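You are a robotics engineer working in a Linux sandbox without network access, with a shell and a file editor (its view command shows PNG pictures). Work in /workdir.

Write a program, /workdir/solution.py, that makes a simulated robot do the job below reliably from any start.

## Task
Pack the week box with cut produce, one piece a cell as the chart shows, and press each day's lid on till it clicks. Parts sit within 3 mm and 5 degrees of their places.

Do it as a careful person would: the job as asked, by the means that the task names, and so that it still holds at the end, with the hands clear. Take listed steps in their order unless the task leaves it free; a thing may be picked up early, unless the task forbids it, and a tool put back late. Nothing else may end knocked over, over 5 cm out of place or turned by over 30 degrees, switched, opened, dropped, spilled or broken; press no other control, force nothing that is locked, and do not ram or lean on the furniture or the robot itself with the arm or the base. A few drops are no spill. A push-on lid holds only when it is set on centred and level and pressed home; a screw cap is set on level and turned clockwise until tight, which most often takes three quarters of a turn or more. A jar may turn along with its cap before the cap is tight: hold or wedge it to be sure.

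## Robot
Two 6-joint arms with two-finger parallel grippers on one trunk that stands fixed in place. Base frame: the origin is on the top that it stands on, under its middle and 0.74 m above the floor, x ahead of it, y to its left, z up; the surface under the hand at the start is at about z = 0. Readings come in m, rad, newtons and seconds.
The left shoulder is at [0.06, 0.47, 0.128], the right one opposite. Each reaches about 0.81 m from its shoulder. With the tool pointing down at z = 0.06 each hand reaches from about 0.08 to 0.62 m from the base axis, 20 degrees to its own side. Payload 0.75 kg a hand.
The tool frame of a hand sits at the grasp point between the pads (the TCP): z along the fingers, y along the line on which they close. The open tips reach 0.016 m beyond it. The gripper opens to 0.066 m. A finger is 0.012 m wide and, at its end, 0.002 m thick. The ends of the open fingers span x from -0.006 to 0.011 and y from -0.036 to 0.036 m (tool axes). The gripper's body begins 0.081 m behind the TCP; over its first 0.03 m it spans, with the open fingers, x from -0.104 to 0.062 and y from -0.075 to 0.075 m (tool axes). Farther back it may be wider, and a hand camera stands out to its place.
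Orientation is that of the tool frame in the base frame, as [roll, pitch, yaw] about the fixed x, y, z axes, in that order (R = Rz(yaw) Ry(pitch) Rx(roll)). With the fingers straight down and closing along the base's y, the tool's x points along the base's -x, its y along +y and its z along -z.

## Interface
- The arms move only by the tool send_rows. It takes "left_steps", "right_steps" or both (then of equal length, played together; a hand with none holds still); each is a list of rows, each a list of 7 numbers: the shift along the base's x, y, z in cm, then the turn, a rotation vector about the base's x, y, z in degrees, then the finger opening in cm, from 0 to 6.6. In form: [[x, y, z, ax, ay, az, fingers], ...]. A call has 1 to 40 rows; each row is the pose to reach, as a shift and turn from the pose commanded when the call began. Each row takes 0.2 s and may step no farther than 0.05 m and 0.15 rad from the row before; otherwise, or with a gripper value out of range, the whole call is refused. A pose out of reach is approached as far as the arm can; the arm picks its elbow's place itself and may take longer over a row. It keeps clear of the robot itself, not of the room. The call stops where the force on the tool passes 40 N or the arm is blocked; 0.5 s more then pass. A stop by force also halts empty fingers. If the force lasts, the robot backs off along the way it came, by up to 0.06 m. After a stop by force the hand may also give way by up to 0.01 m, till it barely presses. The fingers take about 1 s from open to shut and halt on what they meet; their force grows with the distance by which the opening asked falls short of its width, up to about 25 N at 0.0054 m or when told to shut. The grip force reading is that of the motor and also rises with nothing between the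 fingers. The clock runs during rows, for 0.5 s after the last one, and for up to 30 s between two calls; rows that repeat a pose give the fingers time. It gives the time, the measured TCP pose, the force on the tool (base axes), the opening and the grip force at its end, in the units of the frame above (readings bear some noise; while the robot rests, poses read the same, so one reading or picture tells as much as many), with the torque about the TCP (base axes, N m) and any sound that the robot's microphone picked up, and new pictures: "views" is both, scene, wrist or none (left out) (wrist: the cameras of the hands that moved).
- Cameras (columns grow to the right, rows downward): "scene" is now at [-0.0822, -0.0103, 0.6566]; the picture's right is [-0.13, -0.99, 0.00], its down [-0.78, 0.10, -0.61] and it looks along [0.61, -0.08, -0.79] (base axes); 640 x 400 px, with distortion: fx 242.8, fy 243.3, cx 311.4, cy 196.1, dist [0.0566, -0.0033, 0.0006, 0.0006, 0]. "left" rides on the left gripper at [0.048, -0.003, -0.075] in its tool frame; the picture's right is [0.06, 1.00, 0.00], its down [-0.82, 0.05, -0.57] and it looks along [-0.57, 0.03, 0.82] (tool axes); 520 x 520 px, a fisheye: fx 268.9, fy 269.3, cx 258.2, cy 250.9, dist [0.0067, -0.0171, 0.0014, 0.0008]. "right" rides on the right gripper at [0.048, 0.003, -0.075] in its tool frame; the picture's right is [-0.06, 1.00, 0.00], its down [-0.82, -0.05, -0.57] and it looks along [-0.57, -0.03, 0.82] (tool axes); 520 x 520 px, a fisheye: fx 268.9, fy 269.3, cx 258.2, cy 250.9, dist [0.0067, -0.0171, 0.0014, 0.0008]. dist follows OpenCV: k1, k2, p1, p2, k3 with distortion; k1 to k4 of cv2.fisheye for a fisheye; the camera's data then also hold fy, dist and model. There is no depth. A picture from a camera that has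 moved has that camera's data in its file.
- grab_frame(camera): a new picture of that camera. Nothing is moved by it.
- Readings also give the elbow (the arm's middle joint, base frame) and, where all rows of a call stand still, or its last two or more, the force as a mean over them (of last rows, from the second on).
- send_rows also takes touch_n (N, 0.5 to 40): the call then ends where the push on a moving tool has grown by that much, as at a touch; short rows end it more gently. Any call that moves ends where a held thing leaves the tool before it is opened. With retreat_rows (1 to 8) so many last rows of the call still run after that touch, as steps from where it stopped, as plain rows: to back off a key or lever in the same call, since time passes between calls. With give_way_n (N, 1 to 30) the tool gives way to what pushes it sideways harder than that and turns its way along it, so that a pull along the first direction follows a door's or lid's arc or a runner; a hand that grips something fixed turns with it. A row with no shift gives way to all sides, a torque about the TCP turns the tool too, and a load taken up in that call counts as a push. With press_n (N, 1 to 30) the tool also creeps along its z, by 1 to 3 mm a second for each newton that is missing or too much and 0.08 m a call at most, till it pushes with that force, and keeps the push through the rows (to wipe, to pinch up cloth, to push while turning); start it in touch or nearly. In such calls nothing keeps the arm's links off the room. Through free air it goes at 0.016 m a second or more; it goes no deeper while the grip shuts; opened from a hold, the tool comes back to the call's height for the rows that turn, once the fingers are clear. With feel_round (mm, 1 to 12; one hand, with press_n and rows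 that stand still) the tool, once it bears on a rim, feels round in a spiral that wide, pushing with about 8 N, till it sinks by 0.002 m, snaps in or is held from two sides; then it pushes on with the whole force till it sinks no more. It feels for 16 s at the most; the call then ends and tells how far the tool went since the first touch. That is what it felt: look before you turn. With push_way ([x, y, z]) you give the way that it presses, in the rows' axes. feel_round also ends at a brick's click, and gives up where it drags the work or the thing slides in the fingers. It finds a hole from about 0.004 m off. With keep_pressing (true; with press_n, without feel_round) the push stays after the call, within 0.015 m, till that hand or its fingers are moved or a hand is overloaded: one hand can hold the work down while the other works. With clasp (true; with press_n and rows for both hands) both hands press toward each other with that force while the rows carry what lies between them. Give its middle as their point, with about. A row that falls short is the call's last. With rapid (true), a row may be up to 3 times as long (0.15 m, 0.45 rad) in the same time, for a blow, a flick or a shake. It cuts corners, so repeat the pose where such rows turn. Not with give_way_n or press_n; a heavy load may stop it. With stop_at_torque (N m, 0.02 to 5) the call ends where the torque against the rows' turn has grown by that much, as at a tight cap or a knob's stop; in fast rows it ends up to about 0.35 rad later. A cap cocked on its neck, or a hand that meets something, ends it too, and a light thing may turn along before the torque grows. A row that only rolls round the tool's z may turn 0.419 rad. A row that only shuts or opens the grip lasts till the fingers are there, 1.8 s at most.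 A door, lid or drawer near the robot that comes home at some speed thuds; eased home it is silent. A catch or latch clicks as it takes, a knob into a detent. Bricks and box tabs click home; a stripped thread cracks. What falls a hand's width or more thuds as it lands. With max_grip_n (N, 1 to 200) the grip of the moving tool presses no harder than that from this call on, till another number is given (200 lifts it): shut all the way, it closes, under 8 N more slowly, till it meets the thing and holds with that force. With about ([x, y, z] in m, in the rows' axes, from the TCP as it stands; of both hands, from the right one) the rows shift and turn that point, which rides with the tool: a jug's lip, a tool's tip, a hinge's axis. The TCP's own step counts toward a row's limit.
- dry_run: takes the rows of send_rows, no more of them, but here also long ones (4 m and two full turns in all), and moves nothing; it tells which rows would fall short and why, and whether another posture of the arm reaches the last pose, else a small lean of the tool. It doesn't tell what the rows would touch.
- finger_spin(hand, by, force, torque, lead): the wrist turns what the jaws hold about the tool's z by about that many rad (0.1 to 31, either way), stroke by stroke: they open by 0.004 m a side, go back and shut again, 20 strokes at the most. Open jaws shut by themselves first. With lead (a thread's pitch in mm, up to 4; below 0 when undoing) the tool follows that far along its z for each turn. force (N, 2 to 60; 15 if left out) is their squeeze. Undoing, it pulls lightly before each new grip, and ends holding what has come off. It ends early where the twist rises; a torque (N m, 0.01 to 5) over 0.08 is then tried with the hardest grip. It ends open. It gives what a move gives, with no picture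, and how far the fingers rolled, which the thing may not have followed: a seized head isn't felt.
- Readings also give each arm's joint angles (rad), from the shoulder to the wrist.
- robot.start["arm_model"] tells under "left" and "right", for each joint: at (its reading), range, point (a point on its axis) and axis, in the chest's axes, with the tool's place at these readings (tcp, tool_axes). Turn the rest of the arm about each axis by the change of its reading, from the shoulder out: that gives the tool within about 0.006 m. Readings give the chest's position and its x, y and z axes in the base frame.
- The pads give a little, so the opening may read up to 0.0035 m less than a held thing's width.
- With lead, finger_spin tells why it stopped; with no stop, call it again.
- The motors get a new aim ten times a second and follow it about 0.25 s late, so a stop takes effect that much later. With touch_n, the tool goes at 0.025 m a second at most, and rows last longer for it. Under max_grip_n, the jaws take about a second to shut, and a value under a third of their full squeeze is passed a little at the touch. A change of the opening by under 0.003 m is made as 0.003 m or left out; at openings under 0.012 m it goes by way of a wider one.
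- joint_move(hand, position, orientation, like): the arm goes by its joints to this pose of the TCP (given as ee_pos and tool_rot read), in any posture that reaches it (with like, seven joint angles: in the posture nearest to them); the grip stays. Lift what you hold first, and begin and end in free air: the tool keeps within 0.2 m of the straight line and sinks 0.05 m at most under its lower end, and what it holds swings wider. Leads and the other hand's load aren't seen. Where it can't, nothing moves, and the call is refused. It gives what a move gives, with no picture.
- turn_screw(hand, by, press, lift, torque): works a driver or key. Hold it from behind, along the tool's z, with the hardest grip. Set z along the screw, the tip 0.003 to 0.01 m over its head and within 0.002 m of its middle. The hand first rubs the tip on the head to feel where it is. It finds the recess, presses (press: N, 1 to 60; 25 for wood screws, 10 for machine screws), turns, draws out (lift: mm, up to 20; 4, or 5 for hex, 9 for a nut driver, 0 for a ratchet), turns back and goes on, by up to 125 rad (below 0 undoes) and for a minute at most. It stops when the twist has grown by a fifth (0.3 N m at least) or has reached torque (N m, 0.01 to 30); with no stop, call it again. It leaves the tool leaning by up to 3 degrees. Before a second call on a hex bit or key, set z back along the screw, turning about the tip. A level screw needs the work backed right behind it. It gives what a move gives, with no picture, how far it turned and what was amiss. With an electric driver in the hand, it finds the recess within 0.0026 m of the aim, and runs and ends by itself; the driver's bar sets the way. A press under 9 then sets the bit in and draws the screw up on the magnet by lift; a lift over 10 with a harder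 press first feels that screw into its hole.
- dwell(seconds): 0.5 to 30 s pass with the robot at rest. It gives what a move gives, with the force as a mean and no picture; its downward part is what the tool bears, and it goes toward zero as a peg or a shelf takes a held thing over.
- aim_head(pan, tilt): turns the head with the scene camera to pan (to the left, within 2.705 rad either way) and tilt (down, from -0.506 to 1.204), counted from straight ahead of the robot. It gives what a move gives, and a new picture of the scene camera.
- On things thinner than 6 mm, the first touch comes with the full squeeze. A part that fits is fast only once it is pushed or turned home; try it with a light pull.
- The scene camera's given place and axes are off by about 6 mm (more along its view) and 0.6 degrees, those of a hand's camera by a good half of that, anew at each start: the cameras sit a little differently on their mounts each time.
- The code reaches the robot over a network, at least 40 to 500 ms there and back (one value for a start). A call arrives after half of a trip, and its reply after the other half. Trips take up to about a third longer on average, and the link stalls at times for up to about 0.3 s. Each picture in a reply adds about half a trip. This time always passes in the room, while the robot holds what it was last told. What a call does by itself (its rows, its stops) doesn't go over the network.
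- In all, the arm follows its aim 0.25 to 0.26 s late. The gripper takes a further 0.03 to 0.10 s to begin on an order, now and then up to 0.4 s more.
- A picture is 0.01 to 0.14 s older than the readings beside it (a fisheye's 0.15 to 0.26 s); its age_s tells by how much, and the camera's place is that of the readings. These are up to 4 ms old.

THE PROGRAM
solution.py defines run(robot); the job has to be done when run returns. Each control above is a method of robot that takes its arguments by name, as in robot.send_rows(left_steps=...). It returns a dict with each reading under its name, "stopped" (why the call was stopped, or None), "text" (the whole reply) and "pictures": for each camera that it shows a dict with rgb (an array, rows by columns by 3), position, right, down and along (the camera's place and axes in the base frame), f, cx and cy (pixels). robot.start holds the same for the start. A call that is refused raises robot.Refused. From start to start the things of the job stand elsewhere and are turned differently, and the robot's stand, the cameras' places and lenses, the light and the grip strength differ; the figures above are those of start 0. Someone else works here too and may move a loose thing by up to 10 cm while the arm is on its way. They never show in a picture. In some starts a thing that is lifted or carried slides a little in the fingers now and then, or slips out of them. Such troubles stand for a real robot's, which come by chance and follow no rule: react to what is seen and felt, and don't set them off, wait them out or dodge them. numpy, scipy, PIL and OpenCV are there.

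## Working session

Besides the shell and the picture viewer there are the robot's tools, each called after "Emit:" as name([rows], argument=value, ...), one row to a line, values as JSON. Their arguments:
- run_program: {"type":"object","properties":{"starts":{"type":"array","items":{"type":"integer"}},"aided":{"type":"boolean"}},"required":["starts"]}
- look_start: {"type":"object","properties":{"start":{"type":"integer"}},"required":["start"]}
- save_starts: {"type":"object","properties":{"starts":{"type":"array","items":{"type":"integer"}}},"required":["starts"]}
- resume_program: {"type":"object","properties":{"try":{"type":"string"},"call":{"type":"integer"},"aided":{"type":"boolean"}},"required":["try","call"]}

Start 0 reads:
time_s: 0.0
left_ee_pos: [0.3454, 0.0692, 0.2287]
left_tool_rot: [3.126, -0.009, 3.134]
left_contact_force: [-0.5, 0.0, -0.7]
left_wrist_torque: [-0.07, -0.03, 0.0]
left_grip_width: 0.0659
left_grip_force: 0.0
left_joint angles: [0.953, 0.538, 0.0, 0.785, 0.0, 1.836, 0.944]
left_elbow: [0.1789, 0.303, 0.3551]
right_ee_pos: [0.3564, -0.2171, 0.2301]
right_tool_rot: [-3.131, -0.011, -3.138]
right_contact_force: [0.3, 0.3, -0.1]
right_wrist_torque: [0.01, 0.01, -0.01]
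right_grip_width: 0.0659
right_grip_force: 0.0
right_joint angles: [0.707, 0.113, 0.0, 1.424, 0.0, 1.621, 0.702]
right_elbow: [0.1312, -0.4099, 0.4191]
chest position: [-0.0001, 0.0, 0.128]
chest axes: [[1.0, 0.0, 0.0], [0.0, 1.0, 0.0], [0.0, 0.0, 1.0]]
head pan, tilt: [-0.133, 0.911]
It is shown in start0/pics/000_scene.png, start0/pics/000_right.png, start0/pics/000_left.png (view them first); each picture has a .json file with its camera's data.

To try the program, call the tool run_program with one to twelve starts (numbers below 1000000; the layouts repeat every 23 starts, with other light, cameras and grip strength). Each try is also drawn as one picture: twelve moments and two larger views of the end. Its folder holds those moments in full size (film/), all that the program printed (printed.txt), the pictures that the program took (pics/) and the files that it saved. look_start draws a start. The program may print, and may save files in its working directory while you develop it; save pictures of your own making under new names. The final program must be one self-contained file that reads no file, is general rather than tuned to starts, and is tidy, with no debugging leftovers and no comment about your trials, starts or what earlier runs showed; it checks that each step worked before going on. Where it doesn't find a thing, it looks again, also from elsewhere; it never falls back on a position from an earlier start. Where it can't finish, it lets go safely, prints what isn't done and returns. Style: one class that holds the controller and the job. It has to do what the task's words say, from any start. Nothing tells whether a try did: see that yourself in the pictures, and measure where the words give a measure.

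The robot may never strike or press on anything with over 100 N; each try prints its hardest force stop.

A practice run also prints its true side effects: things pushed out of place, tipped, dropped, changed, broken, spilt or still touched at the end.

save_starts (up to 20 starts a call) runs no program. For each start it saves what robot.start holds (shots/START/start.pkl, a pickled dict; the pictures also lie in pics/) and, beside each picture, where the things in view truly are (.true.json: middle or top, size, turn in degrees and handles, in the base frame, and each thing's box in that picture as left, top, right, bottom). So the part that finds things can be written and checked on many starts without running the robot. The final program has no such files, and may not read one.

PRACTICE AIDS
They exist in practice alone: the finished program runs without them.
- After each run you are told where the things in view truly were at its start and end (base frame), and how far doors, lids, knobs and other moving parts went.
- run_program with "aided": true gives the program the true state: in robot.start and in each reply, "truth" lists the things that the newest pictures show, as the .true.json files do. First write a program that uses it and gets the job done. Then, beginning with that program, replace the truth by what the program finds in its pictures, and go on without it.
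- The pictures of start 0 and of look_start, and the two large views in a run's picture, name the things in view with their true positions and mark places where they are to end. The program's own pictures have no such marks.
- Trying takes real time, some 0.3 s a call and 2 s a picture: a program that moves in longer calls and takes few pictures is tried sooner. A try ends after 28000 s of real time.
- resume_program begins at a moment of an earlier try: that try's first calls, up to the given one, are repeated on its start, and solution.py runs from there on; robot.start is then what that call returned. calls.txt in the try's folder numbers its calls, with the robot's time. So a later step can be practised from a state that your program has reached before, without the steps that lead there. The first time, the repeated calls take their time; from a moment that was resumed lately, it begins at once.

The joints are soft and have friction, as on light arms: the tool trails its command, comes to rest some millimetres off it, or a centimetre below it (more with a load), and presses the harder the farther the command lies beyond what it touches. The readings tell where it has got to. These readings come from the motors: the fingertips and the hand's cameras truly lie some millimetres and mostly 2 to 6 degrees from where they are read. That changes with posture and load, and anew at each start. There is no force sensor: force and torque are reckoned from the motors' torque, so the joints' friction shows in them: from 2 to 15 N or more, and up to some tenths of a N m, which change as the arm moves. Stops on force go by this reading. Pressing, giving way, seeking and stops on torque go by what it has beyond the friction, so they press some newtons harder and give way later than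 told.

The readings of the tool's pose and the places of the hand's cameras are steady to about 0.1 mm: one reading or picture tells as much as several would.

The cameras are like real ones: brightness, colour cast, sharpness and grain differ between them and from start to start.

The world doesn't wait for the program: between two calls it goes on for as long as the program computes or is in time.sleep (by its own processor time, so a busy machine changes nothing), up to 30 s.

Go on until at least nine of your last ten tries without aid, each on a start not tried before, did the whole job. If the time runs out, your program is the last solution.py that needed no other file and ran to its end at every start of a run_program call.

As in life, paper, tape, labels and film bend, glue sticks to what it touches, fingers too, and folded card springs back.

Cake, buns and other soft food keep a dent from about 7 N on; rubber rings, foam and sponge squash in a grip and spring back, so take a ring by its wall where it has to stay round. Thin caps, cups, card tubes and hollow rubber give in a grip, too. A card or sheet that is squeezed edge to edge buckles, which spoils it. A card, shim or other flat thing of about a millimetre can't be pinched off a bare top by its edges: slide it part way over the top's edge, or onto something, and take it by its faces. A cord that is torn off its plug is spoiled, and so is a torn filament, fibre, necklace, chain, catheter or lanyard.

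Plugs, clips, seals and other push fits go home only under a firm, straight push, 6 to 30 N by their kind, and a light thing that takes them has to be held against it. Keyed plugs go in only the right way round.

```bash
cd /workdir; ls -laR . | head -50; cat start0/pics/*.json; nproc; free -g; python3 -c "import cv2, scipy, numpy; print(cv2.__version__, scipy.__version__, numpy.__version__)"
```

```text
.:
total 16
drwxr-xr-x  4 agent agent 4096 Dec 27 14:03 .
drwxr-xr-x 22 root  root  4096 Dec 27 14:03 ..
drwxr-xr-x  2 agent agent 4096 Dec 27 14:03 pics
drwxr-xr-x  3 agent agent 4096 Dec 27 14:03 start0

./pics:
total 8
drwxr-xr-x 2 agent agent 4096 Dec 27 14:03 .
drwxr-xr-x 4 agent agent 4096 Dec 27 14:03 ..

./start0:
total 12
drwxr-xr-x 3 agent agent 4096 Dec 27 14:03 .
drwxr-xr-x 4 agent agent 4096 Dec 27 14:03 ..
drwxr-xr-x 2 agent agent 4096 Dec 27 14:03 pics

./start0/pics:
total 1172
drwxr-xr-x 2 agent agent   4096 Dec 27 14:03 .
drwxr-xr-x 3 agent agent   4096 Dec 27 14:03 ..
-rw-r--r-- 1 agent agent    273 Jan  1  1970 000_left.json
-rw-r--r-- 1 agent agent 413580 Jan  1  1970 000_left.png
-rw-r--r-- 1 agent agent    276 Jan  1  1970 000_right.json
-rw-r--r-- 1 agent agent 367367 Jan  1  1970 000_right.png
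-rw-r--r-- 1 agent agent    277 Jan  1  1970 000_scene.json
-rw-r--r-- 1 agent agent 396213 Jan  1  1970 000_scene.png
{"position": [0.2972, 0.0647, 0.3029], "right": [-0.0546, 0.9984, 0.0168], "down": [0.8219, 0.0354, 0.5685], "along": [0.567, 0.0449, -0.8225], "f": 268.9, "cx": 258.2, "cy": 250.9, "fy": 269.3, "dist": [0.0067, -0.0171, 0.0014, 0.0008], "model": "fisheye", "age_s": 0.199}{"position": [0.3087, -0.2133, 0.3058], "right": [0.054, 0.9985, -0.0099], "down": [0.8229, -0.0389, 0.5669], "along": [0.5657, -0.0388, -0.8237], "f": 268.9, "cx": 258.2, "cy": 250.9, "fy": 269.3, "dist": [0.0067, -0.0171, 0.0014, 0.0008], "model": "fisheye", "age_s": 0.204}{"position": [-0.0822, -0.0103, 0.6566], "right": [-0.1319, -0.9913, 0.0], "down": [-0.7831, 0.1042, -0.6131], "along": [0.6078, -0.0809, -0.79], "f": 242.8, "cx": 311.4, "cy": 196.1, "fy": 243.3, "dist": [0.0566, -0.0033, 0.0006, 0.0006, 0], "model": "radial", "age_s": 0.033}2
               total        used        free      shared  buff/cache   available
Mem:               3           0           3           0           0           3
Swap:              0           0           0
4.12.0 1.16.1 2.3.5
```

View /workdir/start0/pics/000_scene.png

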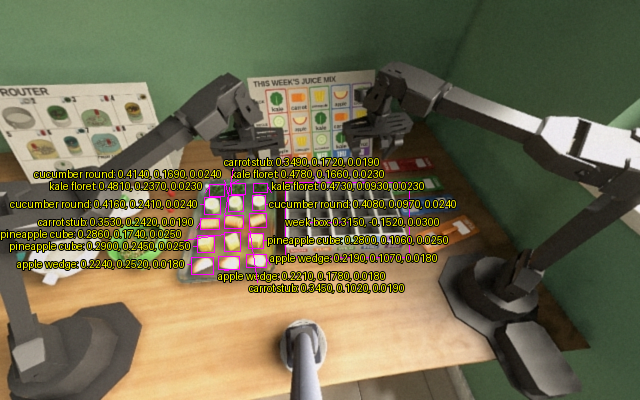

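View /workdir/start0/pics/000_right.png

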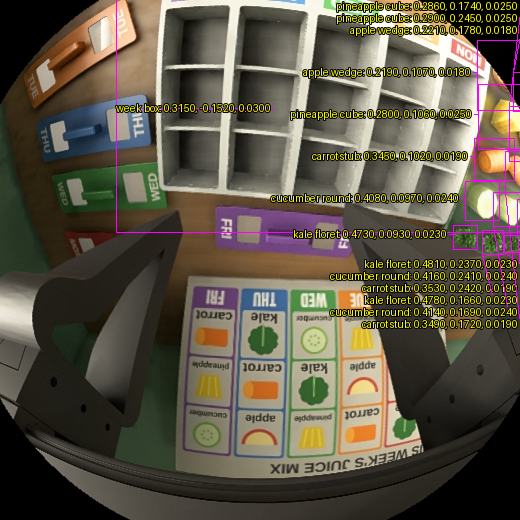

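View /workdir/start0/pics/000_left.png

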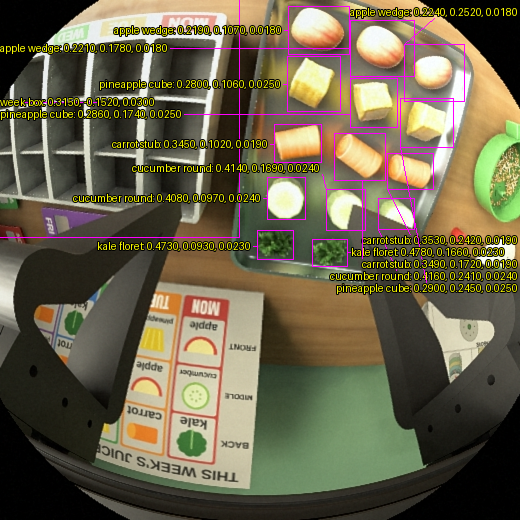

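Emit:
save_starts(starts=[0,1,2,3,4,5,6,7,8,9,10,11,12,13,14,15,16,17,18,19])

```text
shots/0: start.pkl, pics/000_scene.true.json, pics/000_right.true.json, pics/000_left.true.json
shots/1: start.pkl, pics/000_scene.true.json, pics/000_right.true.json, pics/000_left.true.json
shots/2: start.pkl, pics/000_scene.true.json, pics/000_right.true.json, pics/000_left.true.json
shots/3: start.pkl, pics/000_scene.true.json, pics/000_right.true.json, pics/000_left.true.json
shots/4: start.pkl, pics/000_scene.true.json, pics/000_right.true.json, pics/000_left.true.json
shots/5: start.pkl, pics/000_scene.true.json, pics/000_right.true.json, pics/000_left.true.json
shots/6: start.pkl, pics/000_scene.true.json, pics/000_right.true.json, pics/000_left.true.json
shots/7: start.pkl, pics/000_scene.true.json, pics/000_right.true.json, pics/000_left.true.json
shots/8: start.pkl, pics/000_scene.true.json, pics/000_right.true.json, pics/000_left.true.json
shots/9: start.pkl, pics/000_scene.true.json, pics/000_right.true.json, pics/000_left.true.json
shots/10: start.pkl, pics/000_scene.true.json, pics/000_right.true.json, pics/000_left.true.json
shots/11: start.pkl, pics/000_scene.true.json, pics/000_right.true.json, pics/000_left.true.json
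shots/12: start.pkl, pics/000_scene.true.json, pics/000_right.true.json, pics/000_left.true.json
shots/13: start.pkl, pics/000_scene.true.json, pics/000_right.true.json, pics/000_left.true.json
shots/14: start.pkl, pics/000_scene.true.json, pics/000_right.true.json, pics/000_left.true.json
shots/15: start.pkl, pics/000_scene.true.json, pics/000_right.true.json, pics/000_left.true.json
shots/16: start.pkl, pics/000_scene.true.json, pics/000_right.true.json, pics/000_left.true.json
shots/17: start.pkl, pics/000_scene.true.json, pics/000_right.true.json, pics/000_left.true.json
shots/18: start.pkl, pics/000_scene.true.json, pics/000_right.true.json, pics/000_left.true.json
shots/19: start.pkl, pics/000_scene.true.json, pics/000_right.true.json, pics/000_left.true.json
```

Emit:
save_starts(starts=[20,21,22,23,24,25,26,27,28,29,30,31,32,33,34,35,36,37,38,39])

```text
shots/20: start.pkl, pics/000_scene.true.json, pics/000_right.true.json, pics/000_left.true.json
shots/21: start.pkl, pics/000_scene.true.json, pics/000_right.true.json, pics/000_left.true.json
shots/22: start.pkl, pics/000_scene.true.json, pics/000_right.true.json, pics/000_left.true.json
shots/23: start.pkl, pics/000_scene.true.json, pics/000_right.true.json, pics/000_left.true.json
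shots/24: start.pkl, pics/000_scene.true.json, pics/000_right.true.json, pics/000_left.true.json
shots/25: start.pkl, pics/000_scene.true.json, pics/000_right.true.json, pics/000_left.true.json
shots/26: start.pkl, pics/000_scene.true.json, pics/000_right.true.json, pics/000_left.true.json
shots/27: start.pkl, pics/000_scene.true.json, pics/000_right.true.json, pics/000_left.true.json
shots/28: start.pkl, pics/000_scene.true.json, pics/000_right.true.json, pics/000_left.true.json
shots/29: start.pkl, pics/000_scene.true.json, pics/000_right.true.json, pics/000_left.true.json
shots/30: start.pkl, pics/000_scene.true.json, pics/000_right.true.json, pics/000_left.true.json
shots/31: start.pkl, pics/000_scene.true.json, pics/000_right.true.json, pics/000_left.true.json
shots/32: start.pkl, pics/000_scene.true.json, pics/000_right.true.json, pics/000_left.true.json
shots/33: start.pkl, pics/000_scene.true.json, pics/000_right.true.json, pics/000_left.true.json
shots/34: start.pkl, pics/000_scene.true.json, pics/000_right.true.json, pics/000_left.true.json
shots/35: start.pkl, pics/000_scene.true.json, pics/000_right.true.json, pics/000_left.true.json
shots/36: start.pkl, pics/000_scene.true.json, pics/000_right.true.json, pics/000_left.true.json
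shots/37: start.pkl, pics/000_scene.true.json, pics/000_right.true.json, pics/000_left.true.json
shots/38: start.pkl, pics/000_scene.true.json, pics/000_right.true.json, pics/000_left.true.json
shots/39: start.pkl, pics/000_scene.true.json, pics/000_right.true.json, pics/000_left.true.json
```

```bash
cd /workdir; ls -R shots/0; cat shots/0/pics/000_scene.true.json; echo; python3 -c "
import pickle
d=pickle.load(open('shots/0/start.pkl','rb'))
for k,v in d.items():
    if k=='pictures':
        for c,p in v.items(): print(c,{a:(b if a!='rgb' else b.shape) for a,b in p.items()})
    else: print(k,':',v)
"
```

```text
shots/0:
pics
start.pkl

shots/0/pics:
000_left.json
000_left.png
000_left.true.json
000_right.json
000_right.png
000_right.true.json
000_scene.json
000_scene.png
000_scene.true.json
{"time_s": 0.0, "things": [{"name": "week box", "centre": [0.315, -0.152, 0.03], "size": [0.332, 0.212, 0.06], "yaw": -95.0, "tilt": 0, "foot_top_z": [0.0, 0.06], "box": [285, 182, 409, 257]}, {"name": "kale floret", "centre": [0.481, 0.237, 0.023], "size": [0.048, 0.037, 0.038], "yaw": -88.0, "tilt": 0, "foot_top_z": [0.004, 0.042], "box": [209, 184, 224, 196]}, {"name": "cucumber round", "centre": [0.416, 0.241, 0.024], "size": [0.044, 0.043, 0.039], "yaw": -72.0, "tilt": 0, "foot_top_z": [0.004, 0.043], "box": [204, 197, 220, 214]}, {"name": "apple wedge", "centre": [0.224, 0.252, 0.018], "size": [0.053, 0.041, 0.028], "yaw": -71.0, "tilt": 0, "foot_top_z": [0.004, 0.032], "box": [191, 257, 213, 274]}, {"name": "carrot stub", "centre": [0.353, 0.242, 0.019], "size": [0.046, 0.033, 0.03], "yaw": -93.0, "tilt": 0, "foot_top_z": [0.004, 0.034], "box": [200, 218, 219, 229]}, {"name": "apple wedge", "centre": [0.221, 0.178, 0.018], "size": [0.053, 0.041, 0.028], "yaw": -111.0, "tilt":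 0, "foot_top_z": [0.004, 0.032], "box": [218, 256, 239, 269]}, {"name": "pineapple cube", "centre": [0.29, 0.245, 0.025], "size": [0.037, 0.043, 0.041], "yaw": -93.0, "tilt": 0, "foot_top_z": [0.004, 0.045], "box": [197, 235, 214, 252]}, {"name": "pineapple cube", "centre": [0.286, 0.174, 0.025], "size": [0.037, 0.043, 0.041], "yaw": -69.0, "tilt": 0, "foot_top_z": [0.004, 0.045], "box": [224, 232, 240, 251]}, {"name": "kale floret", "centre": [0.478, 0.166, 0.023], "size": [0.048, 0.037, 0.038], "yaw": -94.0, "tilt": 0, "foot_top_z": [0.004, 0.042], "box": [231, 183, 245, 194]}, {"name": "cucumber round", "centre": [0.414, 0.169, 0.024], "size": [0.044, 0.043, 0.039], "yaw": -106.0, "tilt": 0, "foot_top_z": [0.004, 0.043], "box": [228, 195, 243, 211]}, {"name": "apple wedge", "centre": [0.219, 0.107, 0.018], "size": [0.053, 0.041, 0.028], "yaw": -112.0, "tilt": 0, "foot_top_z": [0.004, 0.032], "box": [246, 254, 266, 267]}, {"name": "carrot stub", "centre": [0.349, 0.172, 0.019], "size": [0.046, 0.033, 0.03], "yaw": -114.0, "tilt": 0, "foot_top_z": [0.004, 0.034], "box": [224, 215, 243, 228]}, {"name": "kale floret", "centre": [0.473, 0.093, 0.023], "size": [0.048, 0.037, 0.038], "yaw": -111.0, "tilt": 0, "foot_top_z": [0.004, 0.042], "box": [253, 183, 267, 192]}, {"name": "cucumber round", "centre": [0.408, 0.097, 0.024], "size": [0.044, 0.043, 0.039], "yaw": -73.0, "tilt": 0, "foot_top_z": [0.004, 0.043], "box": [252, 195, 265, 210]}, {"name": "pineapple cube", "centre": [0.28, 0.106, 0.025], "size": [0.037, 0.043, 0.041], "yaw": -108.0, "tilt": 0, "foot_top_z": [0.004, 0.045], "box": [248, 233, 263, 248]}, {"name": "carrot stub", "centre": [0.345, 0.102, 0.019], "size": [0.046, 0.033, 0.03], "yaw": -73.0, "tilt": 0, "foot_top_z": [0.004, 0.034], "box": [249, 213, 266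, 227]}]}
stopped : None
text : time_s: 0.0
left_ee_pos: [0.3454, 0.0692, 0.2287]
left_tool_rot: [3.126, -0.009, 3.134]
left_contact_force: [-0.5, 0.0, -0.7]
left_wrist_torque: [-0.07, -0.03, 0.0]
left_grip_width: 0.0659
left_grip_force: 0.0
left_joint angles: [0.953, 0.538, 0.0, 0.785, 0.0, 1.836, 0.944]
left_elbow: [0.1789, 0.303, 0.3551]
right_ee_pos: [0.3564, -0.2171, 0.2301]
right_tool_rot: [-3.131, -0.011, -3.138]
right_contact_force: [0.3, 0.3, -0.1]
right_wrist_torque: [0.01, 0.01, -0.01]
right_grip_width: 0.0659
right_grip_force: 0.0
right_joint angles: [0.707, 0.113, 0.0, 1.424, 0.0, 1.621, 0.702]
right_elbow: [0.1312, -0.4099, 0.4191]
chest position: [-0.0001, 0.0, 0.128]
chest axes: [[1.0, 0.0, 0.0], [0.0, 1.0, 0.0], [0.0, 0.0, 1.0]]
head pan, tilt: [-0.133, 0.911]
time_s : 0.0
left_ee_pos : [0.3454, 0.0692, 0.2287]
left_tool_rot : [3.126, -0.009, 3.134]
left_contact_force : [-0.5, 0.0, -0.7]
left_wrist_torque : [-0.07, -0.03, 0.0]
left_grip_width : 0.0659
left_grip_force : 0.0
left_joint angles : [0.953, 0.538, 0.0, 0.785, 0.0, 1.836, 0.944]
left_elbow : [0.1789, 0.303, 0.3551]
right_ee_pos : [0.3564, -0.2171, 0.2301]
right_tool_rot : [-3.131, -0.011, -3.138]
right_contact_force : [0.3, 0.3, -0.1]
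right_wrist_torque : [0.01, 0.01, -0.01]
right_grip_width : 0.0659
right_grip_force : 0.0
right_joint angles : [0.707, 0.113, 0.0, 1.424, 0.0, 1.621, 0.702]
right_elbow : [0.1312, -0.4099, 0.4191]
chest position : [-0.0001, 0.0, 0.128]
chest axes : [[1.0, 0.0, 0.0], [0.0, 1.0, 0.0], [0.0, 0.0, 1.0]]
head pan, tilt : [-0.133, 0.911]
scene {'position': array([-0.0822, -0.0103,  0.6566]), 'right': array([-0.1319, -0.9913,  0.    ]), 'down': array([-0.7831,  0.1042, -0.6131]), 'along': array([ 0.6078, -0.0809, -0.79  ]), 'f': 242.8, 'cx': 311.4, 'cy': 196.1, 'fy': 243.3, 'dist': array([ 0.0566, -0.0033,  0.0006,  0.0006,  0.    ]), 'model': 'radial', 'age_s': 0.033, 'rgb': (400, 640, 3)}
right {'position': array([ 0.3087, -0.2133,  0.3058]), 'right': array([ 0.054 ,  0.9985, -0.0099]), 'down': array([ 0.8229, -0.0389,  0.5669]), 'along': array([ 0.5657, -0.0388, -0.8237]), 'f': 268.9, 'cx': 258.2, 'cy': 250.9, 'fy': 269.3, 'dist': array([ 0.0067, -0.0171,  0.0014,  0.0008]), 'model': 'fisheye', 'age_s': 0.204, 'rgb': (520, 520, 3)}
left {'position': array([0.2972, 0.0647, 0.3029]), 'right': array([-0.0546,  0.9984,  0.0168]), 'down': array([0.8219, 0.0354, 0.5685]), 'along': array([ 0.567 ,  0.0449, -0.8225]), 'f': 268.9, 'cx': 258.2, 'cy': 250.9, 'fy': 269.3, 'dist': array([ 0.0067, -0.0171,  0.0014,  0.0008]), 'model': 'fisheye', 'age_s': 0.199, 'rgb': (520, 520, 3)}
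arm_model : {'left': {'at': [0.95243, 0.53843, 0.0, 0.78575, -0.0007, 1.83556, 0.9451], 'range': [[-3.05433, 3.05433], [-1.81514, 1.22173], [0.0, 0.0], [0.03491, 3.10669], [-3.05433, 3.05433], [-1.8326, 2.19911], [-3.05433, 3.05433]], 'point': [[0.06, 0.47, -0.048], [0.06, 0.47, 0.0], [0.06, 0.47, 0.0], [0.1788, 0.303, 0.2271], [0.2912, 0.145, 0.2759], [0.3475, 0.0659, 0.3003], [0.3464, 0.0675, 0.1956]], 'axis': [[0.0, 0.0, -1.0], [0.8148, 0.5797, 0.0], [0.0, 0.0, 0.0], [0.8148, 0.5797, 0.0], [-0.5622, 0.7902, -0.2442], [0.8147, 0.5798, 0.0006], [0.01, -0.0152, 0.9998]], 'slides': [False, False, False, False, False, False, False], 'tcp': [0.3455, 0.069, 0.1006], 'tool_axes': [[-0.9999, 0.0064, 0.0093], [0.0065, 0.9999, 0.0151], [-0.0092, 0.0152, -0.9998]]}, 'right': {'at': [0.70721, 0.11275, 0.0, 1.42332, -0.00035, 1.62159, 0.70197], 'range': [[-3.05433, 3.05433], [-1.81514, 1.22173], [0.0, 0.0], [0.03491, 3.10669], [-3.05433, 3.05433], [-1.8326, 2.19911], [-3.05433, 3.05433]], 'point': [[0.06, -0.47, -0.048], [0.06, -0.47, 0.0], [0.06, -0.47, 0.0], [0.1306, -0.4096, 0.2914], [0.2826, -0.2798, 0.2984], [0.3586, -0.2148, 0.3018], [0.3573, -0.216, 0.1971]], 'axis': [[0.0, 0.0, 1.0], [-0.6497, 0.7602, 0.0], [0.0, 0.0, 0.0], [-0.6497, 0.7602, 0.0], [0.7597, 0.6493, 0.0347], [-0.6497, 0.7602, -0.0004], [-0.0119, -0.0107, -0.9999]], 'slides': [False, False, False, False, False, False, False], 'tcp': [0.3563, -0.217, 0.1021], 'tool_axes': [[-0.9999, -0.0043, 0.0112], [-0.0044, 0.9999, -0.0106], [-0.0111, -0.0107, -0.9999]]}}
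```

```bash
cd /workdir; mkdir -p v; cat > mont.py <<'E'
import sys, cv2, numpy as np
def mont(files, out, cols, scale=1.0, crop=None, label=True):
    ims=[]
    for f in files:
        im=cv2.imread(f) if isinstance(f,str) else f
        if crop: im=im[crop[1]:crop[3],crop[0]:crop[2]]
        im=cv2.resize(im,None,fx=scale,fy=scale,interpolation=cv2.INTER_CUBIC if scale>1 else cv2.INTER_AREA)
        if label and isinstance(f,str): cv2.putText(im,f[-28:],(2,12),0,0.4,(0,255,255),1)
        ims.append(im)
    h=max(i.shape[0] for i in ims); w=max(i.shape[1] for i in ims)
    rows=(len(ims)+cols-1)//cols
    M=np.zeros((rows*h,cols*w,3),np.uint8)
    for k,i in enumerate(ims):
        M[(k//cols)*h:(k//cols)*h+i.shape[0],(k%cols)*w:(k%cols)*w+i.shape[1]]=i
    cv2.imwrite(out,M)
E
python3 -c "
from mont import *
mont([f'shots/{i}/pics/000_scene.png' for i in range(12)],'v/a.png',3)
mont([f'shots/{i}/pics/000_scene.png' for i in range(12,24)],'v/b.png',3)
mont([f'shots/0/pics/000_{c}.png' for c in ('left','right')],'v/c.png',2,1.8)
"
```

```text
(no output)
```

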